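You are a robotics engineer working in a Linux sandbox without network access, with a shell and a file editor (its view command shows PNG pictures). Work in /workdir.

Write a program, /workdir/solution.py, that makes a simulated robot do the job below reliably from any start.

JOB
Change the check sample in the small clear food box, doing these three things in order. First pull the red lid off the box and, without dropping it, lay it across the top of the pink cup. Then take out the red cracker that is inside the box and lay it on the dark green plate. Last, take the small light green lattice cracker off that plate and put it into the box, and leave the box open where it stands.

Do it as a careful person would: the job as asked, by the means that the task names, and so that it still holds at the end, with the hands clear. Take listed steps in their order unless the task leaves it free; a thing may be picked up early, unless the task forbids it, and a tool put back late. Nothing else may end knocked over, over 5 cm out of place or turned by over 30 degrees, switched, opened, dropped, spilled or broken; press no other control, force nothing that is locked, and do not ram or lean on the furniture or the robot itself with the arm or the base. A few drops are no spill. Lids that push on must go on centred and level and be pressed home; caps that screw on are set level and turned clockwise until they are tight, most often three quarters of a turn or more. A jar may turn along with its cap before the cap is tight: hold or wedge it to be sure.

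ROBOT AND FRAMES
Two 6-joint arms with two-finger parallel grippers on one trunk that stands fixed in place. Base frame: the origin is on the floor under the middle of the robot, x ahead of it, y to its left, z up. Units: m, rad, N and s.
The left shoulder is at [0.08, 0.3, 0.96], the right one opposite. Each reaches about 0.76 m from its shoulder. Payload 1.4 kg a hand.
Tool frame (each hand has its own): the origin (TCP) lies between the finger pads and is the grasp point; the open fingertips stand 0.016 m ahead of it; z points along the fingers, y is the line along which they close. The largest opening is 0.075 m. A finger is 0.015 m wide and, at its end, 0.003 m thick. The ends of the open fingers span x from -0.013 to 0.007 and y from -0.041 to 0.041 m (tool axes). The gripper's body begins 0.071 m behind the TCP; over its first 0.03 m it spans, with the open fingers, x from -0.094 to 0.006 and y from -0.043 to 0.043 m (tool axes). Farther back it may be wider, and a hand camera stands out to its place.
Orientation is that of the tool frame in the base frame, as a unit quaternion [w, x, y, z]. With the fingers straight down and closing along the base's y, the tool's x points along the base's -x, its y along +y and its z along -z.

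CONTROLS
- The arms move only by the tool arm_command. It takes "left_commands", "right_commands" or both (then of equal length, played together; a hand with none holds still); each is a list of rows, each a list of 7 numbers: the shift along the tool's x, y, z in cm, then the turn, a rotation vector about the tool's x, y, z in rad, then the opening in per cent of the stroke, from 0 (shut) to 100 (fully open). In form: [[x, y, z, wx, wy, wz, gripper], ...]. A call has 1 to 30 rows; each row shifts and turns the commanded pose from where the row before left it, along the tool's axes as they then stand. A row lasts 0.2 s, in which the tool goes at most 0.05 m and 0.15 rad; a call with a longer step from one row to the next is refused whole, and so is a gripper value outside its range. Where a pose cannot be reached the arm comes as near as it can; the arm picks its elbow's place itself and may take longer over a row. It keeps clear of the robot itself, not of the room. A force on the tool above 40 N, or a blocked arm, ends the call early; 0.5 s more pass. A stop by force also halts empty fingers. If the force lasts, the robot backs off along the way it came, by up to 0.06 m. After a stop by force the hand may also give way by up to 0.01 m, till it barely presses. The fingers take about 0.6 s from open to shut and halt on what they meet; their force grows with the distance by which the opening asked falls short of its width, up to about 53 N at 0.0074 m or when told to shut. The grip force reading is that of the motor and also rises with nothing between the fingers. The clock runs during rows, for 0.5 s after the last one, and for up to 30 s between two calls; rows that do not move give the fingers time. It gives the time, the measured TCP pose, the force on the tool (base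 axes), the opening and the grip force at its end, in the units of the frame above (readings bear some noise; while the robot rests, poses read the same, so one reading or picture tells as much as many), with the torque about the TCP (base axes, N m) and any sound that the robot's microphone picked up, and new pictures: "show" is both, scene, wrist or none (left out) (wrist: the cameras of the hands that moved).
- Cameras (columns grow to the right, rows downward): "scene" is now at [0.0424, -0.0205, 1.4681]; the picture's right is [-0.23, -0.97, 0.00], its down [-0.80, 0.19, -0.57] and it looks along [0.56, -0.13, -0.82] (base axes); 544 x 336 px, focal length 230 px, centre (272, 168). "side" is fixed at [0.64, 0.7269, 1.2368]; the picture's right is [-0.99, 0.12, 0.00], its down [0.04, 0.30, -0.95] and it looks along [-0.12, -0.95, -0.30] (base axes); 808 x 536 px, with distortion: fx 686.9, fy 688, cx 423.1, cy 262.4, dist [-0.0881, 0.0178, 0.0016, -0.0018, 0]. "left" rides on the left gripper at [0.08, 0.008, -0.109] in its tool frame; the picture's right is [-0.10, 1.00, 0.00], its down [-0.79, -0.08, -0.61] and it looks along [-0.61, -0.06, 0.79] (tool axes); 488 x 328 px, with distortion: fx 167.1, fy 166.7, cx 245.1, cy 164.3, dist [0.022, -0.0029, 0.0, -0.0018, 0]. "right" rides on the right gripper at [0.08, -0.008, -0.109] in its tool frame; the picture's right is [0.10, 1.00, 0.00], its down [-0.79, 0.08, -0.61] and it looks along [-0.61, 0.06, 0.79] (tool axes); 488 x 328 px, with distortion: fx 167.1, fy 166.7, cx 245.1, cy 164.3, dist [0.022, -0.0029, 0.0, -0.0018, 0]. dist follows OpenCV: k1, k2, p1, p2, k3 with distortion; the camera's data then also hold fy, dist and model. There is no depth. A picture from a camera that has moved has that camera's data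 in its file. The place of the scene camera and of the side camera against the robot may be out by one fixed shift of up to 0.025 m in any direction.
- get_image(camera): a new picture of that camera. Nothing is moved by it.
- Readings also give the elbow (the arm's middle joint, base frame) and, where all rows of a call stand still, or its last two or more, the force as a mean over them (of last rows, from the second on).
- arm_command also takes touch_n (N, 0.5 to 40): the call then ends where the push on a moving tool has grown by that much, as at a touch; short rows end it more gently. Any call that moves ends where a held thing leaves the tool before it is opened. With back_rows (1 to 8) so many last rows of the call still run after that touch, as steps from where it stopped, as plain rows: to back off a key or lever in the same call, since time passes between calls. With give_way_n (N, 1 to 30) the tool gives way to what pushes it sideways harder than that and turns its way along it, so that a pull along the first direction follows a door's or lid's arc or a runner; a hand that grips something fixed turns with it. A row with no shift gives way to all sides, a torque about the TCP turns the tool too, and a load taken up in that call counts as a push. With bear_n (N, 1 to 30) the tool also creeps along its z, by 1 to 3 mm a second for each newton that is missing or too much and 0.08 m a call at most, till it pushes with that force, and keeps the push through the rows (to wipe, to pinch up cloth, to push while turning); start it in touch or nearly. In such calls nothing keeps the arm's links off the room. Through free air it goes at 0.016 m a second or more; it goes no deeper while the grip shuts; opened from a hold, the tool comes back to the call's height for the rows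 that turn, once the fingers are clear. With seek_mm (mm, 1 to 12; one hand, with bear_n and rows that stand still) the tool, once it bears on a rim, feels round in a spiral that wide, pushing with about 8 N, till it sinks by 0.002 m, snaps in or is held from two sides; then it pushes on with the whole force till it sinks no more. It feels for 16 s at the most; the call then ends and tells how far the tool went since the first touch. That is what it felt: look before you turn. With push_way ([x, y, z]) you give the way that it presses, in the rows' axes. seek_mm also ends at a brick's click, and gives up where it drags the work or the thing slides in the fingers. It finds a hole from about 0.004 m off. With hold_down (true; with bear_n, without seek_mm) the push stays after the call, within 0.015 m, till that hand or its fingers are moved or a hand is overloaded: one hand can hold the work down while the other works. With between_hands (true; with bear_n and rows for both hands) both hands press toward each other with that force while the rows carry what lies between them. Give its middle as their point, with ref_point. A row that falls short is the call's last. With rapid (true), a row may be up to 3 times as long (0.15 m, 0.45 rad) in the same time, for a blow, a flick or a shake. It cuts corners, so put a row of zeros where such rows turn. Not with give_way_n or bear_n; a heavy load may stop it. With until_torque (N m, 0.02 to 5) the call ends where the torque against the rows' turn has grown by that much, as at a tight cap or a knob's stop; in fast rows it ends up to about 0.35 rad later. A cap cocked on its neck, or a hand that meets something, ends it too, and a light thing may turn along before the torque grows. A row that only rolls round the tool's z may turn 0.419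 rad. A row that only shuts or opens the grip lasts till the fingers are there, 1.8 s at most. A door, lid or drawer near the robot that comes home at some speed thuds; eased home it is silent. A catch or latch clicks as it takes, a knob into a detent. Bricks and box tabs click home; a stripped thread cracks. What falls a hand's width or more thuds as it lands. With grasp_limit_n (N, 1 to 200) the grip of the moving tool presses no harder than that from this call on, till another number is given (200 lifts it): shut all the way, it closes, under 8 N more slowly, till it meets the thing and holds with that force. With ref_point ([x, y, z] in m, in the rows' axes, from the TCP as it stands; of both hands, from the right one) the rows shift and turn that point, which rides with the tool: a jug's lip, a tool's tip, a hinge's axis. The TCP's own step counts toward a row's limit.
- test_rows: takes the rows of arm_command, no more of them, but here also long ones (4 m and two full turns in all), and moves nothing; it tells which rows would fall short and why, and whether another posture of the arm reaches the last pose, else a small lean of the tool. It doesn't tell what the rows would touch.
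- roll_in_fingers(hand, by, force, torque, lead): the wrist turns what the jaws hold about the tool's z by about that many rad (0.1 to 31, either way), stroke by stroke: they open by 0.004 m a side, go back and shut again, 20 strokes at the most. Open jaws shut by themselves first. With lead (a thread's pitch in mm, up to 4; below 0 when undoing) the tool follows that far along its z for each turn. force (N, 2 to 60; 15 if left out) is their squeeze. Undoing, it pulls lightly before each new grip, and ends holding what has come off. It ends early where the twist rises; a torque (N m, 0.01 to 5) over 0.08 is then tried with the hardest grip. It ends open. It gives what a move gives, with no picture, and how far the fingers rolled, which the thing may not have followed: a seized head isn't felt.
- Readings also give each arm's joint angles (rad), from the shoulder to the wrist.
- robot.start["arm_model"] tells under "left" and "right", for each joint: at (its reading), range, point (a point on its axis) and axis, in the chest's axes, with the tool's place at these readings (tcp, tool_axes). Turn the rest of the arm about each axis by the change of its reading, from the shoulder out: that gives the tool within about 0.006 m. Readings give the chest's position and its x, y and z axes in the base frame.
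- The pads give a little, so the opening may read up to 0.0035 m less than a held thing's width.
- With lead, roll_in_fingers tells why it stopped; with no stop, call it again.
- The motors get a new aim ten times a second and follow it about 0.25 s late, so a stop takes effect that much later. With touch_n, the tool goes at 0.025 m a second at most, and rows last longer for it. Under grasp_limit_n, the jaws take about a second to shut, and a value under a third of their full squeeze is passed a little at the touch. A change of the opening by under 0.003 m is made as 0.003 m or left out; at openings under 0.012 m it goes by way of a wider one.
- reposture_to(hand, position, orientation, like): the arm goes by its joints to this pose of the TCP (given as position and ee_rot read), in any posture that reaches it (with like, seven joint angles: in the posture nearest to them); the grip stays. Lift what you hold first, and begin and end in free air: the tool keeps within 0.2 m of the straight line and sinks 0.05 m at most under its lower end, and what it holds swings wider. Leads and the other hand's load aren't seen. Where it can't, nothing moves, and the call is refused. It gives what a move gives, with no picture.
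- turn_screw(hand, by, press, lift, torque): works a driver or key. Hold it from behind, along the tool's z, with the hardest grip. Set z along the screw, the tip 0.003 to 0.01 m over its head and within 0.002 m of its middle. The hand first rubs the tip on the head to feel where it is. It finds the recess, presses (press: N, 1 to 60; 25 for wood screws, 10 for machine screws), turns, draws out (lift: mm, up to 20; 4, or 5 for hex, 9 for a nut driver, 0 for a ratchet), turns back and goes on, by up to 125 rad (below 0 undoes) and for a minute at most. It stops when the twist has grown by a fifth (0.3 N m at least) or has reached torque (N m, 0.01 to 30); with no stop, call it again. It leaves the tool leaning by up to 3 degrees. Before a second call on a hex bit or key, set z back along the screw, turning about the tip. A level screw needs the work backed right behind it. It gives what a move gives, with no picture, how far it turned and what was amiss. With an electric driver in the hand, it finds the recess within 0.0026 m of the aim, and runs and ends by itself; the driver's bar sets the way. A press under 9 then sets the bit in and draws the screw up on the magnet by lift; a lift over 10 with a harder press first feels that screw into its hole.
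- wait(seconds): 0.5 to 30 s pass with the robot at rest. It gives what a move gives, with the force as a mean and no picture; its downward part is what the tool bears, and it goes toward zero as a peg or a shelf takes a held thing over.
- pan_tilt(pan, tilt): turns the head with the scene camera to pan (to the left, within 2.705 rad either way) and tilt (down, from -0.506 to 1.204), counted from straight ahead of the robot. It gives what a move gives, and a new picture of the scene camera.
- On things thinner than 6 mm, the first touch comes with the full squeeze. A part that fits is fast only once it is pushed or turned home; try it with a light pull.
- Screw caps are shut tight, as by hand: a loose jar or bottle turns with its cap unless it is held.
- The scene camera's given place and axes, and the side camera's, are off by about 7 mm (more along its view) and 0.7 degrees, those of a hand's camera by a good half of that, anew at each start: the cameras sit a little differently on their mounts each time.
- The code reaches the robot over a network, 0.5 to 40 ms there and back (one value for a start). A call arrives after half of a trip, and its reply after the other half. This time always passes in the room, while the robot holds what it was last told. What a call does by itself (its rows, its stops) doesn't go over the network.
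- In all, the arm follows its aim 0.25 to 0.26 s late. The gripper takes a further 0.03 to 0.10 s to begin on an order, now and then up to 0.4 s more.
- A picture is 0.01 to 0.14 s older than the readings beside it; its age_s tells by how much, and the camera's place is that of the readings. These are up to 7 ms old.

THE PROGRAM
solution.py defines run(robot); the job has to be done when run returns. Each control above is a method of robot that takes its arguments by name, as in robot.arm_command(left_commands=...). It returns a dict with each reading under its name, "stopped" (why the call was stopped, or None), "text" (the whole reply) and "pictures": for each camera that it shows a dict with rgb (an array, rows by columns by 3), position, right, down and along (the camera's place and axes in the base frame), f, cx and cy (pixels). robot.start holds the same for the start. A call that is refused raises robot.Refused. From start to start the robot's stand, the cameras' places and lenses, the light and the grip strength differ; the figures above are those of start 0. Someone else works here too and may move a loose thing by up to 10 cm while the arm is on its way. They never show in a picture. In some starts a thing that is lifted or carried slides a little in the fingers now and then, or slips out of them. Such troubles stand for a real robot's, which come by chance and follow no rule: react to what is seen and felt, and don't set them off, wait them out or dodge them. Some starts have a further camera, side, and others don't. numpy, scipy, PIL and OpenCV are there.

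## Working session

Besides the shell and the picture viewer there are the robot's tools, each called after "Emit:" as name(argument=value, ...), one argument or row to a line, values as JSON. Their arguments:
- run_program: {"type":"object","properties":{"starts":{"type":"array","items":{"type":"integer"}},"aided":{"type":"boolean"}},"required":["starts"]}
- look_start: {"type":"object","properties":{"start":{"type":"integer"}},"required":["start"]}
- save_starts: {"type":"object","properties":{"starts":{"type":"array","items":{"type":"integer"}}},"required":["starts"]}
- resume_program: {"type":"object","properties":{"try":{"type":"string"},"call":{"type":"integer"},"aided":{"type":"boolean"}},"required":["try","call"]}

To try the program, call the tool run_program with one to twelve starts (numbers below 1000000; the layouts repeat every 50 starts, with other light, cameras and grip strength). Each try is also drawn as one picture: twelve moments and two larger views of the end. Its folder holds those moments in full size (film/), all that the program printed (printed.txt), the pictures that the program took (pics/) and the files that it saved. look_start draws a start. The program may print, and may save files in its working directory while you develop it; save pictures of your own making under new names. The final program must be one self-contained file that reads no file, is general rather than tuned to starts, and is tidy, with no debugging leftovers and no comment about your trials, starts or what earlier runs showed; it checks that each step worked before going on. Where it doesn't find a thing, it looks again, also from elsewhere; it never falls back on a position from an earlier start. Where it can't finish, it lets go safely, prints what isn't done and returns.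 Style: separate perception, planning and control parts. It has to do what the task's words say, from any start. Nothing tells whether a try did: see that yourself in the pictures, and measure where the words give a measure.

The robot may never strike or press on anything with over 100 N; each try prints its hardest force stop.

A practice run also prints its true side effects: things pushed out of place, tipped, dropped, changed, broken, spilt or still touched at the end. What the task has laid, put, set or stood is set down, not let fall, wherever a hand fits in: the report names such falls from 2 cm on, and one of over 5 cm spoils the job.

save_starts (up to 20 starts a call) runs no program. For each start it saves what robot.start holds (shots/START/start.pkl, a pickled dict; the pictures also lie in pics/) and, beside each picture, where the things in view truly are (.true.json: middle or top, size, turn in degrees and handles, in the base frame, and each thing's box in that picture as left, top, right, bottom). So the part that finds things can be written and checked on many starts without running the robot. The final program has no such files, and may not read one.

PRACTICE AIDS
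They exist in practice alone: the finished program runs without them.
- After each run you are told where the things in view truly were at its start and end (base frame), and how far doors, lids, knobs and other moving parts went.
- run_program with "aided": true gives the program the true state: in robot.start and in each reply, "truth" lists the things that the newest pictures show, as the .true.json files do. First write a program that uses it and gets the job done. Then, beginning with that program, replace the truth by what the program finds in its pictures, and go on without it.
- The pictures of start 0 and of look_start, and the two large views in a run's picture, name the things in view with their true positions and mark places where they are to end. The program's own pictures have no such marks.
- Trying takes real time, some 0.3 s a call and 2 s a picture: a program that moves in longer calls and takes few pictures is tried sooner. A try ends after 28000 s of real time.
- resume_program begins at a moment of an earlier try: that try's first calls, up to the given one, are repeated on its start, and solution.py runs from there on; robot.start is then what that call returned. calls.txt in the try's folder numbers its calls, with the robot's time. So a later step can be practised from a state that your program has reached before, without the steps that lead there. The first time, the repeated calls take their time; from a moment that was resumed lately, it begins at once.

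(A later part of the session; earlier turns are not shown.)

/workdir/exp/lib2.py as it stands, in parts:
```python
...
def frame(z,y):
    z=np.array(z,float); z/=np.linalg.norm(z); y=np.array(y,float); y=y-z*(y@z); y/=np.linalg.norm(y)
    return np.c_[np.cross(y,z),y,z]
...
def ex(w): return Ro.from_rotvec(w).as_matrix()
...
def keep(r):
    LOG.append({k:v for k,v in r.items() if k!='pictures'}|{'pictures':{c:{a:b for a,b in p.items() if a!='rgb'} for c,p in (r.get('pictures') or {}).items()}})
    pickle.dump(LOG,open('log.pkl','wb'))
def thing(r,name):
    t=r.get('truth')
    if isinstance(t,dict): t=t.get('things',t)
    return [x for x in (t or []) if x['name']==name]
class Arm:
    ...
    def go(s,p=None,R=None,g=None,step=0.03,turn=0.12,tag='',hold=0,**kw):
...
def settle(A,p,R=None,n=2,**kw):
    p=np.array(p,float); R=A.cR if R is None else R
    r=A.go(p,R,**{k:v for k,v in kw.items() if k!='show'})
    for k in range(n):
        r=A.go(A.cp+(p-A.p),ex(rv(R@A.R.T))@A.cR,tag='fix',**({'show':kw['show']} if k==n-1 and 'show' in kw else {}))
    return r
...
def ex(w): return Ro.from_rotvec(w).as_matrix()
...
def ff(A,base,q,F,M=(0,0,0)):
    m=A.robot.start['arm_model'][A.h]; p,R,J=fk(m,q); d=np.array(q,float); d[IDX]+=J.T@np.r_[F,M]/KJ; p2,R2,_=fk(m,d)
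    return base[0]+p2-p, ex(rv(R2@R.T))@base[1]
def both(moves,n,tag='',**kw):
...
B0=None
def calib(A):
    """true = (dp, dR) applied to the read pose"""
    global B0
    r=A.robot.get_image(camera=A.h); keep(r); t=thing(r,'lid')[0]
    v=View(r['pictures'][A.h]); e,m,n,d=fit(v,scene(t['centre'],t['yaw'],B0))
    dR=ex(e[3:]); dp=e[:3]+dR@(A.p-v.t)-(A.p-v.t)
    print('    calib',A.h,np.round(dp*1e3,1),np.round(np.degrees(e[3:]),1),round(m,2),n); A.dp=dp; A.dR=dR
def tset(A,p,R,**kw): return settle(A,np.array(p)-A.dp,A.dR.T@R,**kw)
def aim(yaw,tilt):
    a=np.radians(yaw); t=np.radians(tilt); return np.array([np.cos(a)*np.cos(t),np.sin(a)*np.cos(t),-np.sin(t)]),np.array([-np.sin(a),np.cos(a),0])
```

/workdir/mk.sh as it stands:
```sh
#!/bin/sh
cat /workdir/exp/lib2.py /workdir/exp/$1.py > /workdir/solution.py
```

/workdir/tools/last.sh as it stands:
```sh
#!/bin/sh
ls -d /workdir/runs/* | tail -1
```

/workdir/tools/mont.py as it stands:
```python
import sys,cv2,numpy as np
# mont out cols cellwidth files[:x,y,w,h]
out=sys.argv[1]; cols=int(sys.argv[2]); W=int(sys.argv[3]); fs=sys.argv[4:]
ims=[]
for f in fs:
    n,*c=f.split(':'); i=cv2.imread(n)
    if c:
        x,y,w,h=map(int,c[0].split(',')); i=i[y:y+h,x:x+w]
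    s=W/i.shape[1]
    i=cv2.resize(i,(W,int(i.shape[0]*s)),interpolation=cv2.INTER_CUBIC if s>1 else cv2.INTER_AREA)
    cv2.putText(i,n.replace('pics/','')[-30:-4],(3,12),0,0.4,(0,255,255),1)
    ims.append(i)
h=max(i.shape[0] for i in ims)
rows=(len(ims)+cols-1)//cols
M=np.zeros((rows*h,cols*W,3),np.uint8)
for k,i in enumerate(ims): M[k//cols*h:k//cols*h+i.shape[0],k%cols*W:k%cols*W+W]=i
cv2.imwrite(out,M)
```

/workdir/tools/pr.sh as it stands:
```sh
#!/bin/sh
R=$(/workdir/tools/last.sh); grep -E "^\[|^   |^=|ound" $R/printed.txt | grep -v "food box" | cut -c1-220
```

```bash
cd /workdir && tools/pr.sh | cut -c1-190
```

```text
    lid [0.5, 0.03, 0.859] 0.0 0 [0.851, 0.868]
=== beta 15 tilt 11 A [-0.0451 -0.038   0.    ] B [-0.062  0.025  0.   ] w 0.06522239936583524
[1] right  t=16.5 cmd [0.3907 0.0136 0.8321] got [0.3908 0.0136 0.8321] d(mm) [0.1 0.  0. ] rot [0. 0. 0.] F [-0.4 -2.4  1.3] w 0.075 gf 0.1 stop None
[2] right  t=17.4 cmd [0.3987 0.0217 0.8271] got [0.3997 0.0212 0.8276] d(mm) [ 1.  -0.5  0.5] rot [-0.1  0.1 -0.4] F [-0.5 -3.9  5.5] w 0.075 gf 0.1 stop None
[3] right fix t=18.1 cmd [0.3977 0.0221 0.8265] got [0.4    0.0228 0.8287] d(mm) [2.3 0.7 2.2] rot [ 0.4 -0.3 -0.5] F [ 0.3 -0.1  2.2] w 0.075 gf 0.1 stop None
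[4] right  t=19.7 cmd [0.4229 0.0281 0.8271] got [0.4225 0.0293 0.8318] d(mm) [-0.4  1.2  4.7] rot [ 1.  -0.7 -0.4] F [-2.6 -2.9  4.2] w 0.075 gf 0.1 stop None
[5] right fix t=20.4 cmd [0.4232 0.027  0.8223] got [0.4219 0.0288 0.8261] d(mm) [-1.3  1.8  3.8] rot [ 1.1 -0.5 -0.5] F [-1.8 -1.9  2.7] w 0.075 gf 0.1 stop None
    lid [0.501, 0.031, 0.859] 0.0 0 [0.851, 0.868]
[6] right  t=26.3 cmd [0.4232 0.027  0.8223] got [0.4224 0.0282 0.8246] d(mm) [-0.8  1.2  2.3] rot [ 0.6 -0.2 -0.4] F [-1.6 -1.3  1.4] w 0.0694 gf 2.0 stop None
    lid [0.501, 0.032, 0.859] -1.0 0 [0.851, 0.868]
[7] right  t=27.4 cmd [0.4232 0.027  0.8223] got [0.4226 0.0279 0.8249] d(mm) [-0.6  0.9  2.6] rot [ 0.3 -0.4 -0.6] F [-1.6 -1.2  1.1] w 0.0655 gf 12.7 stop None
    lid [0.502, 0.035, 0.86] 3.0 1 [0.851, 0.87]
[8] right  t=29.1 cmd [0.4232 0.027  0.8223] got [0.4229 0.0277 0.825 ] d(mm) [-0.3  0.7  2.7] rot [ 0.5 -0.4 -0.6] F [-2.6 -1.4  0.8] w 0.0649 gf 22.0 stop None
    lid [0.502, 0.035, 0.86] 4.0 2 [0.851, 0.87]
[9] right  t=30.2 cmd [0.4232 0.027  0.8223] got [0.4232 0.0277 0.825 ] d(mm) [-0.   0.7  2.7] rot [ 0.5 -0.4 -0.6] F [-1.9 -2.   0.7] w 0.0645 gf 54.8 stop None
    lid [0.502, 0.035, 0.86] 4.0 2 [0.851, 0.87]
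    lid [0.502, 0.035, 0.86] 4.0 2 [0.851, 0.87]
=== beta 20 tilt 11 A [-0.0432 -0.038   0.    ] B [-0.065  0.022  0.   ] w 0.06385066634855473
[10] right  t=31.6 cmd [0.4232 0.027  0.8223] got [0.4233 0.0277 0.825 ] d(mm) [0.1 0.7 2.7] rot [ 0.5 -0.4 -0.7] F [-2.3 -0.4  0.9] w 0.0745 gf 0.1 stop None
[11] right  t=32.5 cmd [0.403  0.0154 0.8271] got [0.4031 0.0164 0.8231] d(mm) [ 0.1  1.  -4. ] rot [ 0.1  0.  -1. ] F [ 2.1  3.1 -3.3] w 0.0745 gf 0.0 stop None
[12] right fix t=33.2 cmd [0.4029 0.0144 0.831 ] got [0.4025 0.0161 0.8267] d(mm) [-0.4  1.7 -4.3] rot [-0.  -0.  -0.4] F [ 0.5  2.4 -2.2] w 0.0745 gf 0.1 stop None
[13] right  t=34.7 cmd [0.4259 0.0256 0.8271] got [0.4256 0.0276 0.832 ] d(mm) [-0.3  2.   4.9] rot [ 0.7 -0.5 -0.2] F [-2.5 -3.6  0.9] w 0.0745 gf 0.1 stop None
[14] right fix t=35.4 cmd [0.4261 0.0235 0.8221] got [0.4246 0.0249 0.8244] d(mm) [-1.5  1.4  2.3] rot [ 0.7 -0.4 -0.5] F [-1.4 -0.4  3. ] w 0.0745 gf 0.1 stop None
    lid [0.503, 0.036, 0.859] 4.0 0 [0.851, 0.868]
[15] right  t=37.3 cmd [0.4261 0.0235 0.8221] got [0.4253 0.0247 0.8229] d(mm) [-0.8  1.2  0.8] rot [ 0.4  0.  -0.4] F [-1.6 -0.7  2.1] w 0.0627 gf 6.4 stop None
    lid [0.503, 0.038, 0.859] 3.0 0 [0.851, 0.868]
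[16] right  t=38.5 cmd [0.4261 0.0235 0.8221] got [0.4253 0.0247 0.8229] d(mm) [-0.8  1.2  0.8] rot [ 0.4  0.  -0.4] F [-1.5 -0.1  2.8] w 0.0627 gf 6.8 stop None
    lid [0.503, 0.038, 0.859] 3.0 0 [0.851, 0.868]
[17] right  t=39.4 cmd [0.4261 0.0235 0.8221] got [0.4254 0.0249 0.8229] d(mm) [-0.7  1.4  0.8] rot [ 0.5  0.  -0.3] F [-0.3  0.7 -0.1] w 0.0483 gf 0.1 stop stopped in row 3 (right hand): th
   ! stopped in row 3 (right hand): the held thing left the tool; the commanded pose is now the measured one
    lid [0.513, 0.04, 0.859] 0.0 0 [0.851, 0.868]
[18] right  t=40.5 cmd [0.4254 0.0249 0.8229] got [0.4253 0.0249 0.8228] d(mm) [-0.1  0.  -0.1] rot [-0.1 -0.  -0.1] F [ 0.3 -0.7  0. ] w 0.0 gf 43.9 stop None
    lid [0.522, 0.041, 0.859] -1.0 0 [0.851, 0.868]
```

```bash
cd /workdir && cat runs/020_start6/calls.txt | sed -n 20,40p | tr '\n' ';'; cat > exp/e17.py <<'E'
def lidpose(robot,cam='left'):
    r=robot.get_image(camera=cam); keep(r)
    for n in ('lid','food box'):
        for t in thing(r,n): print('    ',n[-3:],t['centre'],t['yaw'],t['tilt'],t['foot_top_z'])
def run(robot):
    L=Arm(robot,'left'); Rr=Arm(robot,'right'); Rr.g=0
    L.dp=np.array([-11,-3,-5.5])*1e-3; L.dR=ex(np.radians([1.1,-3.8,3.5]))
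    b=np.array([.502,.035,.8]); S=frame((0.1,-1,-.03),(0,0,-1))
    tset(L,b+[-0.03,0.075,0.0605],S,n=2); lidpose(robot)
    tset(L,b+[-0.03,0.056,0.0605],S,n=2,step=0.005); lidpose(robot); lidpose(robot,'side')
    L.go(g=0,hold=3,grasp_limit_n=10); lidpose(robot)
    L.go(g=0,hold=3,grasp_limit_n=200); lidpose(robot); print('   R w',L.r['right_width'])
    bl=(L.cp.copy(),L.cR.copy()); br=(Rr.cp.copy(),Rr.cR.copy()); ql=L.q.copy(); qr=np.array(L.r['right_joint angles'])
    for V in (0,4,8,12,16,20,24,28):
        r=both([(L,*ff(L,bl,ql,[0,0,V]),0),(Rr,*ff(Rr,br,qr,[0,0,-V-4]),0)],5,tag=f'V={V}'); lidpose(robot)
        if r['stopped'] or L.p[2]>0.9: break
    lidpose(robot,'side')
E
./mk.sh e17
```

```text
20 15.4 s get_image;21 16.5 s arm_command;22 17.4 s arm_command;23 18.1 s arm_command;24 19.7 s arm_command;25 20.4 s arm_command;26 20.4 s get_image;27 26.3 s arm_command;28 26.3 s get_image;29 27.4 s arm_command;30 27.4 s get_image;31 29.1 s arm_command;32 29.1 s get_image;33 30.2 s arm_command;34 30.2 s get_image;35 30.3 s get_image;36 31.6 s arm_command;37 32.5 s arm_command;38 33.2 s arm_command;39 34.7 s arm_command;40 35.4 s arm_command;
```

Emit:
resume_program(
  try="runs/020_start6",
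  call=34,
  aided=true,
)

```text
start 6: the program ran to its end; ended at 48 s after 24 calls; force stops 0; side effects: food box is still touched; food box/cap is still touched; picture: runs/021_start6/film.png
truly, at the start (base frame, m): food box middle [0.5, 0.03, 0.83], turned 0.0 degrees; cracker middle [0.5, 0.03, 0.812], turned -90.0 degrees; side plate middle [0.51, -0.18, 0.81], turned -90.0 degrees; cracker middle [0.51, -0.18, 0.814], turned -90.0 degrees; marker pen middle [0.63, -0.351, 0.808], turned -90.0 degrees; lid middle [0.5, 0.03, 0.859], turned 0.0 degrees; marker cap middle [0.682, -0.351, 0.809], turned -90.0 degrees; top right chest drawer middle [0.554, -0.194, 0.644], slid to 0.0 (shut 0.0, open 0.343); top left chest drawer middle [0.554, 0.194, 0.644], slid to 0.0 (shut 0.0, open 0.343); dial middle [0.71, -0.3, 0.848], turned to 0.0 degrees (shut 0.0, open 355.0); kitchen timer middle [0.71, -0.3, 0.817], turned -90.0 degrees; plastic cup middle [0.66, -0.05, 0.85], turned -90.0 degrees; tumbler middle [0.78, 0.33, 0.846], turned -90.0 degrees; dish cloth middle [0.582, 0.638, 0.801], its own corners [[0.478, 0.747, 0.801], [0.472, 0.54, 0.801], [0.681, 0.533, 0.801], [0.686, 0.74, 0.802]], 100% lying open
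truly, at the end (base frame, m): food box middle [0.514, 0.03, 0.866], turned 4.0 degrees; cracker middle [0.514, 0.03, 0.848], turned -87.0 degrees; side plate middle [0.51, -0.18, 0.81], turned -90.0 degrees; cracker middle [0.51, -0.18, 0.814], turned -90.0 degrees; lid middle [0.512, 0.028, 0.895], turned 4.0 degrees; plastic cup middle [0.66, -0.05, 0.85], turned -90.0 degrees; top left chest drawer middle [0.554, 0.194, 0.644], slid to 0.0 (shut 0.0, open 0.343); top right chest drawer middle [0.554, -0.194, 0.644], slid to 0.0 (shut 0.0, open 0.343); tumbler middle [0.78, 0.33, 0.846], turned -90.0 degrees; marker pen middle [0.63, -0.351, 0.808], turned -90.0 degrees; kitchen timer middle [0.71, -0.3, 0.817], turned -90.0 degrees; dial middle [0.71, -0.3, 0.848], turned to 0.0 degrees (shut 0.0, open 355.0); middle left chest drawer middle [0.554, 0.194, 0.419], slid to 0.0 (shut 0.0, open 0.343)
truly, parts that move: top right chest drawer slides from 0 (shut) to 343 (open) mm: 0 at the start, 0 to 0 on the way, 0 at the end; top left chest drawer slides from 0 (shut) to 343 (open) mm: 0 at the start, 0 to 0 on the way, 0 at the end; dial turns from 0 (shut) to 355 (open) degrees: 0 at the start, 0 to 0 on the way, 0 at the end; middle left chest drawer slides from 0 (shut) to 343 (open) mm: 0 at the start, 0 to 0 on the way, 0 at the end
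] 3.0 2 [0.85, 0.872]
     box [0.504, 0.032, 0.832] 3.0 2 [0.799, 0.864]
[12] left  t=39.0 cmd [0.4859 0.0895 0.8694] got [0.4844 0.0935 0.867 ] d(mm) [-1.5  4.  -2.4] rot [-0.2  0.8 -0.6] F [-1.1  0.5 -0.5] w 0.0158 gf 57.0 stop None
     lid [0.504, 0.031, 0.861] 3.0 2 [0.85, 0.872]
     box [0.504, 0.032, 0.832] 3.0 2 [0.799, 0.864]
   R w 0.0643
[14] left V=0 t=40.5 cmd [0.4859 0.0895 0.8694] got [0.4845 0.0933 0.867 ] F [ 0.1  0.7 -0.1] w 0.0158 gf 56.6 stop None
[14] right V=0 t=40.5 cmd [0.4136 0.0167 0.7972] got [0.4239 0.0254 0.8235] F [-2.3 -1.1  3. ] w 0.0643 gf 53.3 stop None
     lid [0.504, 0.031, 0.861] 3.0 2 [0.85, 0.872]
     box [0.504, 0.032, 0.832] 3.0 2 [0.799, 0.865]
[16] left V=4 t=42.0 cmd [0.4883 0.0895 0.882 ] got [0.4843 0.093  0.8679] F [ 0.   1.3 -3.2] w 0.0158 gf 57.1 stop None
[16] right V=4 t=42.0 cmd [0.4027 0.0037 0.7706] got [0.4229 0.0253 0.8216] F [0.6 0.6 7.2] w 0.0642 gf 53.1 stop None
     lid [0.504, 0.03, 0.861] 3.0 2 [0.85, 0.873]
     box [0.505, 0.031, 0.832] 3.0 2 [0.799, 0.866]
[18] left V=8 t=43.5 cmd [0.4903 0.0896 0.8946] got [0.4844 0.0924 0.8697] F [ 0.2  1.1 -7.1] w 0.0158 gf 56.4 stop None
[18] right V=8 t=43.5 cmd [ 0.3905 -0.0112  0.7456] got [0.4223 0.0247 0.8187] F [-1.2 -1.  12. ] w 0.0639 gf 51.3 stop None
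     lid [0.504, 0.03, 0.863] 3.0 3 [0.849, 0.876]
     box [0.505, 0.031, 0.833] 3.0 3 [0.798, 0.868]
[20] left V=12 t=45.0 cmd [0.4918 0.0898 0.9071] got [0.4843 0.0923 0.8706] F [-1.2  0.5 -9.1] w 0.0158 gf 57.2 stop None
[20] right V=12 t=45.0 cmd [ 0.3769 -0.0279  0.7226] got [0.421  0.0239 0.8161] F [-1.8 -0.6 15.9] w 0.0638 gf 51.3 stop None
     lid [0.504, 0.029, 0.863] 3.0 3 [0.849, 0.877]
     box [0.505, 0.031, 0.834] 3.0 3 [0.798, 0.869]
[22] left V=16 t=47.5 cmd [0.4929 0.09   0.9196] got [0.4914 0.0917 0.9013] F [-0.1  0.5  0.7] w 0.0158 gf 57.0 stop stopped in row 5 (right hand): the held thing left the tool; the commanded pose is now the measured one
[22] right V=16 t=47.5 cmd [ 0.3622 -0.0462  0.7016] got [0.4181 0.0404 0.8254] F [-0.7 -2.   2.5] w 0.0 gf 39.0 stop stopped in row 5 (right hand): the held thing left the tool; the commanded pose is now the measured one
   ! stopped in row 5 (right hand): the held thing left the tool; the commanded pose is now the measured one
     lid [0.512, 0.028, 0.895] 4.0 6 [0.876, 0.914]
     box [0.514, 0.03, 0.866] 4.0 6 [0.826, 0.907]
     lid [0.512, 0.028, 0.895] 4.0 6 [0.876, 0.914]
     box [0.514, 0.03, 0.866] 4.0 6 [0.826, 0.907]
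```

```bash
cd /workdir && tools/pr.sh | cut -c1-170; R=$(tools/last.sh)/pics;  ls $R | grep png | tr '\n' ' '
```

```text
[1] left  t=31.0 cmd [0.483 0.113 0.866] got [0.4818 0.1147 0.8694] d(mm) [-1.2  1.7  3.4] rot [-0.3  0.6 -0.3] F [-5.3  1.8  3.4] w 0.0335 gf 0.0 stop None
[2] left fix t=31.7 cmd [0.4842 0.1113 0.8626] got [0.4825 0.1138 0.8657] d(mm) [-1.7  2.5  3.1] rot [-0.6  0.  -0.6] F [-4.1  1.2  2.3] w 0.0335 gf 0.1 stop None
[3] left fix t=32.4 cmd [0.4847 0.1105 0.8629] got [0.4824 0.1123 0.8586] d(mm) [-2.3  1.8 -4.3] rot [-0.4  0.8 -0.5] F [ 2.2  0.3 -1.8] w 0.0335 gf 0.0 stop None
     lid [0.503, 0.035, 0.861] 4.0 2 [0.851, 0.871]
     box [0.503, 0.036, 0.831] 4.0 2 [0.8, 0.863]
[5] left  t=33.7 cmd [0.483 0.094 0.866] got [0.4809 0.0968 0.8664] d(mm) [-2.1  2.8  0.4] rot [-0.4  0.5 -0.4] F [-2.2  1.1  2.3] w 0.0335 gf 0.1 stop None
[6] left fix t=34.4 cmd [0.4851 0.0912 0.8656] got [0.4822 0.0957 0.8622] d(mm) [-2.9  4.5 -3.4] rot [-0.3  1.1 -0.6] F [-0.3  1.  -1.1] w 0.0335 gf 0.1 stop None
[7] left fix t=35.1 cmd [0.4859 0.0895 0.8694] got [0.4835 0.0942 0.8633] d(mm) [-2.4  4.7 -6.1] rot [-0.3  1.2 -0.5] F [ 3.3  0.7 -1.6] w 0.0335 gf 0.0 stop None
     lid [0.504, 0.033, 0.861] 3.0 2 [0.85, 0.871]
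     box [0.504, 0.034, 0.832] 3.0 2 [0.8, 0.864]
     lid [0.504, 0.033, 0.861] 3.0 2 [0.85, 0.871]
     box [0.504, 0.034, 0.832] 3.0 2 [0.8, 0.864]
[10] left  t=37.7 cmd [0.4859 0.0895 0.8694] got [0.4844 0.0935 0.8668] d(mm) [-1.5  4.  -2.6] rot [-0.2  0.7 -0.6] F [ 1.2  1.4 -0.5] w 0.0164 gf 11.1 stop None
     lid [0.504, 0.031, 0.861] 3.0 2 [0.85, 0.872]
     box [0.504, 0.032, 0.832] 3.0 2 [0.799, 0.864]
[12] left  t=39.0 cmd [0.4859 0.0895 0.8694] got [0.4844 0.0935 0.867 ] d(mm) [-1.5  4.  -2.4] rot [-0.2  0.8 -0.6] F [-1.1  0.5 -0.5] w 0.0158 gf 57.0 stop None
     lid [0.504, 0.031, 0.861] 3.0 2 [0.85, 0.872]
     box [0.504, 0.032, 0.832] 3.0 2 [0.799, 0.864]
   R w 0.0643
[14] left V=0 t=40.5 cmd [0.4859 0.0895 0.8694] got [0.4845 0.0933 0.867 ] F [ 0.1  0.7 -0.1] w 0.0158 gf 56.6 stop None
[14] right V=0 t=40.5 cmd [0.4136 0.0167 0.7972] got [0.4239 0.0254 0.8235] F [-2.3 -1.1  3. ] w 0.0643 gf 53.3 stop None
     lid [0.504, 0.031, 0.861] 3.0 2 [0.85, 0.872]
     box [0.504, 0.032, 0.832] 3.0 2 [0.799, 0.865]
[16] left V=4 t=42.0 cmd [0.4883 0.0895 0.882 ] got [0.4843 0.093  0.8679] F [ 0.   1.3 -3.2] w 0.0158 gf 57.1 stop None
[16] right V=4 t=42.0 cmd [0.4027 0.0037 0.7706] got [0.4229 0.0253 0.8216] F [0.6 0.6 7.2] w 0.0642 gf 53.1 stop None
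     lid [0.504, 0.03, 0.861] 3.0 2 [0.85, 0.873]
     box [0.505, 0.031, 0.832] 3.0 2 [0.799, 0.866]
[18] left V=8 t=43.5 cmd [0.4903 0.0896 0.8946] got [0.4844 0.0924 0.8697] F [ 0.2  1.1 -7.1] w 0.0158 gf 56.4 stop None
[18] right V=8 t=43.5 cmd [ 0.3905 -0.0112  0.7456] got [0.4223 0.0247 0.8187] F [-1.2 -1.  12. ] w 0.0639 gf 51.3 stop None
     lid [0.504, 0.03, 0.863] 3.0 3 [0.849, 0.876]
     box [0.505, 0.031, 0.833] 3.0 3 [0.798, 0.868]
[20] left V=12 t=45.0 cmd [0.4918 0.0898 0.9071] got [0.4843 0.0923 0.8706] F [-1.2  0.5 -9.1] w 0.0158 gf 57.2 stop None
[20] right V=12 t=45.0 cmd [ 0.3769 -0.0279  0.7226] got [0.421  0.0239 0.8161] F [-1.8 -0.6 15.9] w 0.0638 gf 51.3 stop None
     lid [0.504, 0.029, 0.863] 3.0 3 [0.849, 0.877]
     box [0.505, 0.031, 0.834] 3.0 3 [0.798, 0.869]
[22] left V=16 t=47.5 cmd [0.4929 0.09   0.9196] got [0.4914 0.0917 0.9013] F [-0.1  0.5  0.7] w 0.0158 gf 57.0 stop stopped in row 5 (right hand): the held thing left th
[22] right V=16 t=47.5 cmd [ 0.3622 -0.0462  0.7016] got [0.4181 0.0404 0.8254] F [-0.7 -2.   2.5] w 0.0 gf 39.0 stop stopped in row 5 (right hand): the held thing left t
   ! stopped in row 5 (right hand): the held thing left the tool; the commanded pose is now the measured one
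     lid [0.512, 0.028, 0.895] 4.0 6 [0.876, 0.914]
     box [0.514, 0.03, 0.866] 4.0 6 [0.826, 0.907]
     lid [0.512, 0.028, 0.895] 4.0 6 [0.876, 0.914]
     box [0.514, 0.03, 0.866] 4.0 6 [0.826, 0.907]
041_left.png 046_left.png 050_left.png 051_side.png 054_left.png 056_left.png 058_left.png 060_left.png 063_left.png 065_left.png 067_left.png 068_side.png 
```

```bash
cd /workdir && cat runs/021_start6/calls.txt | sed -n 35,52p | tr '\n' ';'; cat > exp/e18.py <<'E'
def lidpose(robot,cam='left'):
    r=robot.get_image(camera=cam); keep(r)
    for n in ('lid','food box'):
        for t in thing(r,n): print('    ',n[-3:],t['centre'],t['yaw'],t['tilt'],t['foot_top_z'])
def run(robot):
    L=Arm(robot,'left'); Rr=Arm(robot,'right'); Rr.g=0; L.g=0
    bl=(L.cp.copy(),L.cR.copy()); br=(Rr.cp.copy(),Rr.cR.copy()); ql=L.q.copy(); qr=Rr.q.copy()
    for V in (6,12,15,18,21,24,27,30,33):
        H=min(V,15)*np.array([0.97,0.25,0])
        r=both([(L,*ff(L,bl,ql,[0,0,V]-H),0),(Rr,*ff(Rr,br,qr,[0,0,-V-2]+H),0)],5,tag=f'V={V}'); lidpose(robot)
        if r['stopped'] or L.p[2]>0.9: break
    lidpose(robot,'side')
E
./mk.sh e18
```

```text
35 31.0 s arm_command;36 31.7 s arm_command;37 32.4 s arm_command;38 32.4 s get_image;39 33.7 s arm_command;40 34.4 s arm_command;41 35.1 s arm_command;42 35.1 s get_image;43 35.1 s get_image;44 37.7 s arm_command;45 37.7 s get_image;46 39.0 s arm_command;47 39.0 s get_image;48 40.5 s arm_command;49 40.5 s get_image;50 42.0 s arm_command;51 42.0 s get_image;52 43.5 s arm_command;
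```

Emit:
resume_program(
  try="runs/021_start6",
  call=47,
  aided=true,
)

```text
start 6: the program ran to its end; ended at 43 s after 7 calls; force stops 0; side effects: food box was pushed out of place; food box is still touched; food box/cap is still touched; picture: runs/022_start6/film.png
truly, at the start (base frame, m): food box middle [0.5, 0.03, 0.83], turned 0.0 degrees; cracker middle [0.5, 0.03, 0.812], turned -90.0 degrees; side plate middle [0.51, -0.18, 0.81], turned -90.0 degrees; cracker middle [0.51, -0.18, 0.814], turned -90.0 degrees; marker pen middle [0.63, -0.351, 0.808], turned -90.0 degrees; lid middle [0.5, 0.03, 0.859], turned 0.0 degrees; marker cap middle [0.682, -0.351, 0.809], turned -90.0 degrees; top right chest drawer middle [0.554, -0.194, 0.644], slid to 0.0 (shut 0.0, open 0.343); top left chest drawer middle [0.554, 0.194, 0.644], slid to 0.0 (shut 0.0, open 0.343); dial middle [0.71, -0.3, 0.848], turned to 0.0 degrees (shut 0.0, open 355.0); kitchen timer middle [0.71, -0.3, 0.817], turned -90.0 degrees; plastic cup middle [0.66, -0.05, 0.85], turned -90.0 degrees; tumbler middle [0.78, 0.33, 0.846], turned -90.0 degrees; dish cloth middle [0.582, 0.638, 0.801], its own corners [[0.478, 0.747, 0.801], [0.472, 0.54, 0.801], [0.681, 0.533, 0.801], [0.686, 0.74, 0.802]], 100% lying open
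truly, at the end (base frame, m): food box middle [0.52, 0.036, 0.851], turned 1.0 degrees; cracker middle [0.519, 0.031, 0.832], turned -94.0 degrees; side plate middle [0.51, -0.18, 0.81], turned -90.0 degrees; cracker middle [0.51, -0.18, 0.814], turned -90.0 degrees; lid middle [0.516, 0.033, 0.88], turned 1.0 degrees; plastic cup middle [0.66, -0.05, 0.85], turned -90.0 degrees; top left chest drawer middle [0.554, 0.194, 0.644], slid to 0.0 (shut 0.0, open 0.343); top right chest drawer middle [0.554, -0.194, 0.644], slid to 0.0 (shut 0.0, open 0.343); tumbler middle [0.78, 0.33, 0.846], turned -90.0 degrees; marker pen middle [0.63, -0.351, 0.808], turned -90.0 degrees; kitchen timer middle [0.71, -0.3, 0.817], turned -90.0 degrees; dial middle [0.71, -0.3, 0.848], turned to 0.0 degrees (shut 0.0, open 355.0); middle left chest drawer middle [0.554, 0.194, 0.419], slid to 0.0 (shut 0.0, open 0.343)
truly, parts that move: top right chest drawer slides from 0 (shut) to 343 (open) mm: 0 at the start, 0 to 0 on the way, 0 at the end; top left chest drawer slides from 0 (shut) to 343 (open) mm: 0 at the start, 0 to 0 on the way, 0 at the end; dial turns from 0 (shut) to 355 (open) degrees: 0 at the start, 0 to 0 on the way, 0 at the end; middle left chest drawer slides from 0 (shut) to 343 (open) mm: 0 at the start, 0 to 0 on the way, 0 at the end
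[1] left V=6 t=40.5 cmd [0.464  0.0889 0.8814] got [0.4822 0.092  0.8694] F [ 9.6  2.1 -8. ] w 0.0158 gf 56.2 stop None
[1] right V=6 t=40.5 cmd [0.4169 0.0056 0.7851] got [0.424  0.024  0.8221] F [-7.5 -4.4  8.7] w 0.064 gf 51.3 stop None
     lid [0.504, 0.03, 0.862] 3.0 3 [0.849, 0.875]
     box [0.504, 0.031, 0.833] 3.0 3 [0.799, 0.868]
[3] left V=12 t=41.2 cmd [0.4441 0.087  0.894 ] got [0.4821 0.092  0.8693] F [ 8.2  3.5 -6.9] w 0.0158 gf 57.1 stop None
[3] right V=12 t=41.2 cmd [ 0.4124 -0.0102  0.7605] got [0.4241 0.0237 0.8218] F [-8.1 -2.4  9.5] w 0.064 gf 51.5 stop None
   ! left hand out of reach, approached as far as the arm can: row 1 (row 1: joint 5 at its end (1 is at the shoulder); short by 0.005 m and 0.035 rad)
     lid [0.503, 0.03, 0.862] 3.0 3 [0.849, 0.876]
     box [0.504, 0.031, 0.833] 3.0 3 [0.799, 0.868]
[5] left V=15 t=43.2 cmd [0.4343 0.0871 0.8997] got [0.4952 0.0969 0.8863] F [-1.5  0.7  0.7] w 0.0159 gf 57.2 stop stopped in row 5 (right hand): the held thing left the tool; the commanded pose is now the measured one
[5] right V=15 t=43.2 cmd [ 0.4096 -0.0185  0.7486] got [0.4268 0.0294 0.8271] F [-1.   0.   1.2] w 0.0 gf 39.6 stop stopped in row 5 (right hand): the held thing left the tool; the commanded pose is now the measured one
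   ! stopped in row 5 (right hand): the held thing left the tool; the commanded pose is now the measured one
     lid [0.516, 0.033, 0.88] 1.0 10 [0.854, 0.905]
     box [0.52, 0.036, 0.851] 1.0 10 [0.805, 0.897]
     lid [0.516, 0.033, 0.88] 1.0 10 [0.854, 0.905]
     box [0.52, 0.036, 0.851] 1.0 10 [0.805, 0.897]
```

```bash
cd /workdir && tools/pr.sh | cut -c1-170; R=$(tools/last.sh)/pics;  ls $R | grep png | tr '\n' ' '; python3 tools/mont.py view/a.png 2 730 $(ls $R/*left.png | tail -1) $(ls $R/*side.png | tail -1):330,160,400,270
```

```text
[1] left V=6 t=40.5 cmd [0.464  0.0889 0.8814] got [0.4822 0.092  0.8694] F [ 9.6  2.1 -8. ] w 0.0158 gf 56.2 stop None
[1] right V=6 t=40.5 cmd [0.4169 0.0056 0.7851] got [0.424  0.024  0.8221] F [-7.5 -4.4  8.7] w 0.064 gf 51.3 stop None
     lid [0.504, 0.03, 0.862] 3.0 3 [0.849, 0.875]
     box [0.504, 0.031, 0.833] 3.0 3 [0.799, 0.868]
[3] left V=12 t=41.2 cmd [0.4441 0.087  0.894 ] got [0.4821 0.092  0.8693] F [ 8.2  3.5 -6.9] w 0.0158 gf 57.1 stop None
[3] right V=12 t=41.2 cmd [ 0.4124 -0.0102  0.7605] got [0.4241 0.0237 0.8218] F [-8.1 -2.4  9.5] w 0.064 gf 51.5 stop None
   ! left hand out of reach, approached as far as the arm can: row 1 (row 1: joint 5 at its end (1 is at the shoulder); short by 0.005 m and 0.035 rad)
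     lid [0.503, 0.03, 0.862] 3.0 3 [0.849, 0.876]
     box [0.504, 0.031, 0.833] 3.0 3 [0.799, 0.868]
[5] left V=15 t=43.2 cmd [0.4343 0.0871 0.8997] got [0.4952 0.0969 0.8863] F [-1.5  0.7  0.7] w 0.0159 gf 57.2 stop stopped in row 5 (right hand): the held thing left the
[5] right V=15 t=43.2 cmd [ 0.4096 -0.0185  0.7486] got [0.4268 0.0294 0.8271] F [-1.   0.   1.2] w 0.0 gf 39.6 stop stopped in row 5 (right hand): the held thing left th
   ! stopped in row 5 (right hand): the held thing left the tool; the commanded pose is now the measured one
     lid [0.516, 0.033, 0.88] 1.0 10 [0.854, 0.905]
     box [0.52, 0.036, 0.851] 1.0 10 [0.805, 0.897]
     lid [0.516, 0.033, 0.88] 1.0 10 [0.854, 0.905]
     box [0.52, 0.036, 0.851] 1.0 10 [0.805, 0.897]
057_left.png 059_left.png 061_left.png 064_left.png 065_side.png 
```

View /workdir/view/a.png

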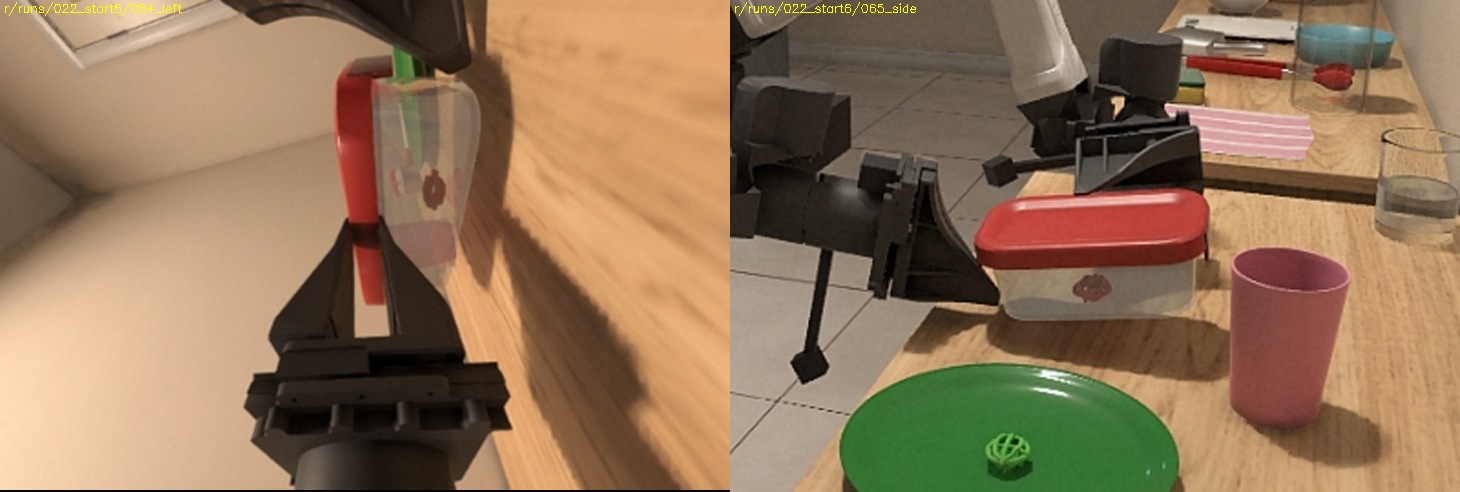

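```bash
cd /workdir && cat > exp/e19.py <<'E'
def lidpose(robot,cam='left'):
    r=robot.get_image(camera=cam); keep(r)
    for t in thing(r,'lid'): print('    lid',t['centre'],t['yaw'],t['tilt'],t['foot_top_z'])
def run(robot):
    global B0
    L=Arm(robot,'left'); Rr=Arm(robot,'right')
    b=np.array(thing(robot.start,'lid')[0]['centre']); B0=b[:2].copy(); b[2]=0.8
    S=frame((0.1,-1,-.07),(0,0,-1))
    L.go(b+[-0.01,0.2,0.11],frame((0,-1,-1),(0,0,-1)),g=45)
    settle(L,b+[-0.02,0.13,0.08],S,n=1); calib(L)
    Rr.go([0.32,-0.15,0.95],frame(*aim(0,50)))
    beta=20; s=0.009
    Bp=np.array([-0.073+s,-0.014-s,0]); Ap=np.array([Bp[0]+(0.052+s)*np.tan(np.radians(beta)),0.038,0])
    z,y=aim(-beta,4); O=frame(z,y); h=aim(-beta,0)[0]
    p=b+(Ap+Bp)/2-0.016*z+[0,0,0.0085]
    settle(Rr,p-0.045*h+[0,0,0.10],frame(*aim(-beta,10)),n=1); calib(Rr); print(Rr.q)
    tset(Rr,p-0.04*h+[0,0,0.075],O,n=1); calib(Rr); print(Rr.q)
    tset(Rr,p-0.04*h+[0,0,0.004],O,n=1); lidpose(robot); print(Rr.q)
    Rr.go(Rr.cp-[0,0,0.007]); lidpose(robot)
    for k in range(4):
        Rr.go(Rr.cp+0.01*h,step=0.005); lidpose(robot)
    print(Rr.q); lidpose(robot,'right'); lidpose(robot,'side')
    for n in (10,25,200):
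        Rr.go(g=0,hold=2,grasp_limit_n=n); lidpose(robot)
        if Rr.w<0.045: break
E
./mk.sh e19
```

```text
(no output)
```

Emit:
run_program(
  starts=[6],
  aided=true,
)

```text
start 6: the program ran to its end; ended at 21 s after 32 calls; force stops 0; side effects: food box is still touched; food box/cap is still touched; picture: runs/023_start6/film.png
truly, at the start (base frame, m): food box middle [0.5, 0.03, 0.83], turned 0.0 degrees; cracker middle [0.5, 0.03, 0.812], turned -90.0 degrees; side plate middle [0.51, -0.18, 0.81], turned -90.0 degrees; cracker middle [0.51, -0.18, 0.814], turned -90.0 degrees; marker pen middle [0.63, -0.351, 0.808], turned -90.0 degrees; lid middle [0.5, 0.03, 0.859], turned 0.0 degrees; marker cap middle [0.682, -0.351, 0.809], turned -90.0 degrees; top right chest drawer middle [0.554, -0.194, 0.644], slid to 0.0 (shut 0.0, open 0.343); top left chest drawer middle [0.554, 0.194, 0.644], slid to 0.0 (shut 0.0, open 0.343); dial middle [0.71, -0.3, 0.848], turned to 0.0 degrees (shut 0.0, open 355.0); kitchen timer middle [0.71, -0.3, 0.817], turned -90.0 degrees; plastic cup middle [0.66, -0.05, 0.85], turned -90.0 degrees; tumbler middle [0.78, 0.33, 0.846], turned -90.0 degrees; dish cloth middle [0.582, 0.638, 0.801], its own corners [[0.478, 0.747, 0.801], [0.472, 0.54, 0.801], [0.681, 0.533, 0.801], [0.686, 0.74, 0.802]], 100% lying open
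truly, at the end (base frame, m): food box middle [0.523, 0.018, 0.831], turned -3.0 degrees; cracker middle [0.523, 0.017, 0.813], turned -93.0 degrees; side plate middle [0.51, -0.18, 0.81], turned -90.0 degrees; cracker middle [0.51, -0.18, 0.814], turned -90.0 degrees; lid middle [0.523, 0.018, 0.86], turned -3.0 degrees; plastic cup middle [0.66, -0.05, 0.85], turned -90.0 degrees; top left chest drawer middle [0.554, 0.194, 0.644], slid to 0.0 (shut 0.0, open 0.343); top right chest drawer middle [0.554, -0.194, 0.644], slid to 0.0 (shut 0.0, open 0.343); tumbler middle [0.78, 0.33, 0.846], turned -90.0 degrees; marker pen middle [0.63, -0.351, 0.808], turned -90.0 degrees; kitchen timer middle [0.71, -0.3, 0.817], turned -90.0 degrees; dial middle [0.71, -0.3, 0.848], turned to 0.0 degrees (shut 0.0, open 355.0); marker cap middle [0.682, -0.351, 0.809], turned -90.0 degrees; middle left chest drawer middle [0.554, 0.194, 0.419], slid to 0.0 (shut 0.0, open 0.343)
truly, parts that move: top right chest drawer slides from 0 (shut) to 343 (open) mm: 0 at the start, 0 to 0 on the way, 0 at the end; top left chest drawer slides from 0 (shut) to 343 (open) mm: 0 at the start, 0 to 0 on the way, 0 at the end; dial turns from 0 (shut) to 355 (open) degrees: 0 at the start, 0 to 0 on the way, 0 at the end; middle left chest drawer slides from 0 (shut) to 343 (open) mm: 0 at the start, 0 to 0 on the way, 0 at the end
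 t=11.5 cmd [0.3847 0.0647 0.8877] got [0.3882 0.0657 0.8948] d(mm) [3.5 1.  7.1] rot [1.7 0.6 0.3] F [-0.7  1.8  2. ] w 0.075 gf 0.1 stop None
    calib right [-13.6  10.  -27.7] [-8.6  2.4  1.4] 0.25 83
[1.18  0.771 0.    1.651 0.065 3.089 0.97 ]
[12] right  t=12.5 cmd [0.4081 0.0466 0.8413] got [0.4067 0.0462 0.8447] d(mm) [-1.4 -0.4  3.4] rot [0.1 0.3 0.4] F [-3.  -1.7  3.3] w 0.075 gf 0.0 stop None
[13] right fix t=13.2 cmd [0.4096 0.047  0.8379] got [0.4099 0.0501 0.8435] d(mm) [0.3 3.1 5.6] rot [0.8 0.4 0.7] F [-1.  -4.5  1.4] w 0.075 gf 0.0 stop None
    lid [0.501, 0.03, 0.859] 0.0 0 [0.851, 0.868]
[ 1.115  0.846  0.     1.785 -0.339  3.011  0.887]
[15] right  t=13.9 cmd [0.4096 0.047  0.8309] got [0.4085 0.0484 0.8336] d(mm) [-1.1  1.4  2.7] rot [0.4 0.6 0.4] F [-1.3 -3.5  2.1] w 0.075 gf 0.1 stop None
    lid [0.501, 0.03, 0.859] 0.0 0 [0.851, 0.868]
[17] right  t=14.8 cmd [0.419  0.0436 0.8309] got [0.4182 0.0457 0.836 ] d(mm) [-0.8  2.1  5.1] rot [0.7 0.3 0.2] F [-2.3 -0.8  2. ] w 0.075 gf 0.0 stop None
    lid [0.502, 0.03, 0.859] 0.0 0 [0.851, 0.868]
[19] right  t=15.8 cmd [0.4284 0.0402 0.8309] got [0.4265 0.0424 0.8343] d(mm) [-1.9  2.2  3.4] rot [0.5 0.5 0.4] F [-1.5 -1.7  2.1] w 0.075 gf 0.0 stop None
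    lid [0.507, 0.026, 0.859] -1.0 0 [0.851, 0.868]
[21] right  t=16.7 cmd [0.4378 0.0368 0.8309] got [0.4356 0.037  0.833 ] d(mm) [-2.2  0.2  2.1] rot [0.2 0.8 0.4] F [-3.3 -3.1  1.6] w 0.075 gf 0.0 stop None
    lid [0.514, 0.021, 0.859] -2.0 0 [0.851, 0.868]
[23] right  t=17.6 cmd [0.4472 0.0333 0.8309] got [0.4455 0.0343 0.8321] d(mm) [-1.7  1.   1.2] rot [0.1 0.8 0.5] F [-2.2 -2.8  2.4] w 0.075 gf 0.1 stop None
    lid [0.522, 0.017, 0.859] -3.0 0 [0.851, 0.868]
[ 1.03   0.908  0.     1.812 -0.686  2.939  0.607]
    lid [0.522, 0.017, 0.859] -3.0 0 [0.851, 0.868]
    lid [0.522, 0.017, 0.859] -3.0 0 [0.851, 0.868]
[27] right  t=18.9 cmd [0.4472 0.0333 0.8309] got [0.446  0.0351 0.8322] d(mm) [-1.2  1.8  1.3] rot [0.  0.8 0.4] F [-1.8 -3.   2. ] w 0.0709 gf 11.1 stop None
    lid [0.523, 0.018, 0.86] -3.0 0 [0.851, 0.868]
[29] right  t=20.1 cmd [0.4472 0.0333 0.8309] got [0.4462 0.0353 0.8325] d(mm) [-1.   2.   1.6] rot [0.2 0.8 0.4] F [-2.  -0.2  0.5] w 0.0706 gf 20.8 stop None
    lid [0.523, 0.017, 0.86] -3.0 0 [0.851, 0.868]
[31] right  t=21.2 cmd [0.4472 0.0333 0.8309] got [0.4462 0.035  0.8327] d(mm) [-1.   1.7  1.8] rot [0.  0.8 0.4] F [-2.3 -0.3  1.7] w 0.0702 gf 54.2 stop None
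    lid [0.523, 0.018, 0.86] -3.0 0 [0.851, 0.868]
```

```bash
cd /workdir && tools/pr.sh | cut -c1-190; R=$(tools/last.sh)/pics; F=($(ls $R/*left.png | tail -4)); python3 tools/mont.py view/a.png 3 490 $(ls $R/*right.png | tail -3) ${F[0]} ${F[3]} $(ls $R/*side.png | tail -1):330,160,400,270
```

```text
[1] left  t=1.9 cmd [0.49 0.23 0.91] got [0.489  0.2302 0.9121] d(mm) [-1.   0.2  2.1] rot [ 0.5 -0.3 -0. ] F [-1.3 -0.7  0.5] w 0.0335 gf 0.0 stop None
[2] left  t=4.1 cmd [0.48 0.16 0.88] got [0.48   0.1608 0.8731] d(mm) [ 0.   0.8 -6.9] rot [0.5 0.5 0.4] F [ 2.9  1.8 -0.2] w 0.0335 gf 0.0 stop None
[3] left fix t=4.8 cmd [0.48   0.1592 0.8869] got [0.4803 0.1601 0.8801] d(mm) [ 0.3  0.9 -6.8] rot [0.7 1.  0.7] F [ 5.3  2.9 -3.2] w 0.0335 gf 0.0 stop None
    calib left [-5.7  2.6 -7.7] [ 2.  -3.7  1. ] 0.18 113
[5] right  t=6.8 cmd [ 0.32 -0.15  0.95] got [ 0.3202 -0.1502  0.9499] d(mm) [ 0.2 -0.2 -0.1] rot [-0.2  0.5 -0.2] F [3.8 1.9 1.9] w 0.075 gf 0.1 stop None
[6] right  t=9.1 cmd [0.3898 0.0583 0.9096] got [0.3888 0.0547 0.9098] d(mm) [-1.  -3.6  0.2] rot [-0.4  1.  -0.1] F [-0.9 -4.4  2.1] w 0.075 gf 0.2 stop None
[7] right fix t=9.8 cmd [0.3908 0.062  0.9094] got [0.3919 0.0602 0.9114] d(mm) [ 1.1 -1.8  2. ] rot [ 0.6  0.4 -0.3] F [-1.4 -6.9  1.6] w 0.075 gf 0.0 stop None
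    calib right [  6.9 -10.  -10. ] [-2.1  3.   1.1] 0.35 171
[1.15  0.724 0.    1.524 0.496 2.955 1.189]
[9] right  t=10.8 cmd [0.3876 0.0667 0.8946] got [0.3905 0.0686 0.9015] d(mm) [2.9 1.9 6.9] rot [ 1.5  0.2 -0.1] F [0.3 1.9 2. ] w 0.075 gf 0.0 stop None
[10] right fix t=11.5 cmd [0.3847 0.0647 0.8877] got [0.3882 0.0657 0.8948] d(mm) [3.5 1.  7.1] rot [1.7 0.6 0.3] F [-0.7  1.8  2. ] w 0.075 gf 0.1 stop None
    calib right [-13.6  10.  -27.7] [-8.6  2.4  1.4] 0.25 83
[1.18  0.771 0.    1.651 0.065 3.089 0.97 ]
[12] right  t=12.5 cmd [0.4081 0.0466 0.8413] got [0.4067 0.0462 0.8447] d(mm) [-1.4 -0.4  3.4] rot [0.1 0.3 0.4] F [-3.  -1.7  3.3] w 0.075 gf 0.0 stop None
[13] right fix t=13.2 cmd [0.4096 0.047  0.8379] got [0.4099 0.0501 0.8435] d(mm) [0.3 3.1 5.6] rot [0.8 0.4 0.7] F [-1.  -4.5  1.4] w 0.075 gf 0.0 stop None
    lid [0.501, 0.03, 0.859] 0.0 0 [0.851, 0.868]
[ 1.115  0.846  0.     1.785 -0.339  3.011  0.887]
[15] right  t=13.9 cmd [0.4096 0.047  0.8309] got [0.4085 0.0484 0.8336] d(mm) [-1.1  1.4  2.7] rot [0.4 0.6 0.4] F [-1.3 -3.5  2.1] w 0.075 gf 0.1 stop None
    lid [0.501, 0.03, 0.859] 0.0 0 [0.851, 0.868]
[17] right  t=14.8 cmd [0.419  0.0436 0.8309] got [0.4182 0.0457 0.836 ] d(mm) [-0.8  2.1  5.1] rot [0.7 0.3 0.2] F [-2.3 -0.8  2. ] w 0.075 gf 0.0 stop None
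    lid [0.502, 0.03, 0.859] 0.0 0 [0.851, 0.868]
[19] right  t=15.8 cmd [0.4284 0.0402 0.8309] got [0.4265 0.0424 0.8343] d(mm) [-1.9  2.2  3.4] rot [0.5 0.5 0.4] F [-1.5 -1.7  2.1] w 0.075 gf 0.0 stop None
    lid [0.507, 0.026, 0.859] -1.0 0 [0.851, 0.868]
[21] right  t=16.7 cmd [0.4378 0.0368 0.8309] got [0.4356 0.037  0.833 ] d(mm) [-2.2  0.2  2.1] rot [0.2 0.8 0.4] F [-3.3 -3.1  1.6] w 0.075 gf 0.0 stop None
    lid [0.514, 0.021, 0.859] -2.0 0 [0.851, 0.868]
[23] right  t=17.6 cmd [0.4472 0.0333 0.8309] got [0.4455 0.0343 0.8321] d(mm) [-1.7  1.   1.2] rot [0.1 0.8 0.5] F [-2.2 -2.8  2.4] w 0.075 gf 0.1 stop None
    lid [0.522, 0.017, 0.859] -3.0 0 [0.851, 0.868]
[ 1.03   0.908  0.     1.812 -0.686  2.939  0.607]
    lid [0.522, 0.017, 0.859] -3.0 0 [0.851, 0.868]
    lid [0.522, 0.017, 0.859] -3.0 0 [0.851, 0.868]
[27] right  t=18.9 cmd [0.4472 0.0333 0.8309] got [0.446  0.0351 0.8322] d(mm) [-1.2  1.8  1.3] rot [0.  0.8 0.4] F [-1.8 -3.   2. ] w 0.0709 gf 11.1 stop None
    lid [0.523, 0.018, 0.86] -3.0 0 [0.851, 0.868]
[29] right  t=20.1 cmd [0.4472 0.0333 0.8309] got [0.4462 0.0353 0.8325] d(mm) [-1.   2.   1.6] rot [0.2 0.8 0.4] F [-2.  -0.2  0.5] w 0.0706 gf 20.8 stop None
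    lid [0.523, 0.017, 0.86] -3.0 0 [0.851, 0.868]
[31] right  t=21.2 cmd [0.4472 0.0333 0.8309] got [0.4462 0.035  0.8327] d(mm) [-1.   1.7  1.8] rot [0.  0.8 0.4] F [-2.3 -0.3  1.7] w 0.0702 gf 54.2 stop None
    lid [0.523, 0.018, 0.86] -3.0 0 [0.851, 0.868]
```

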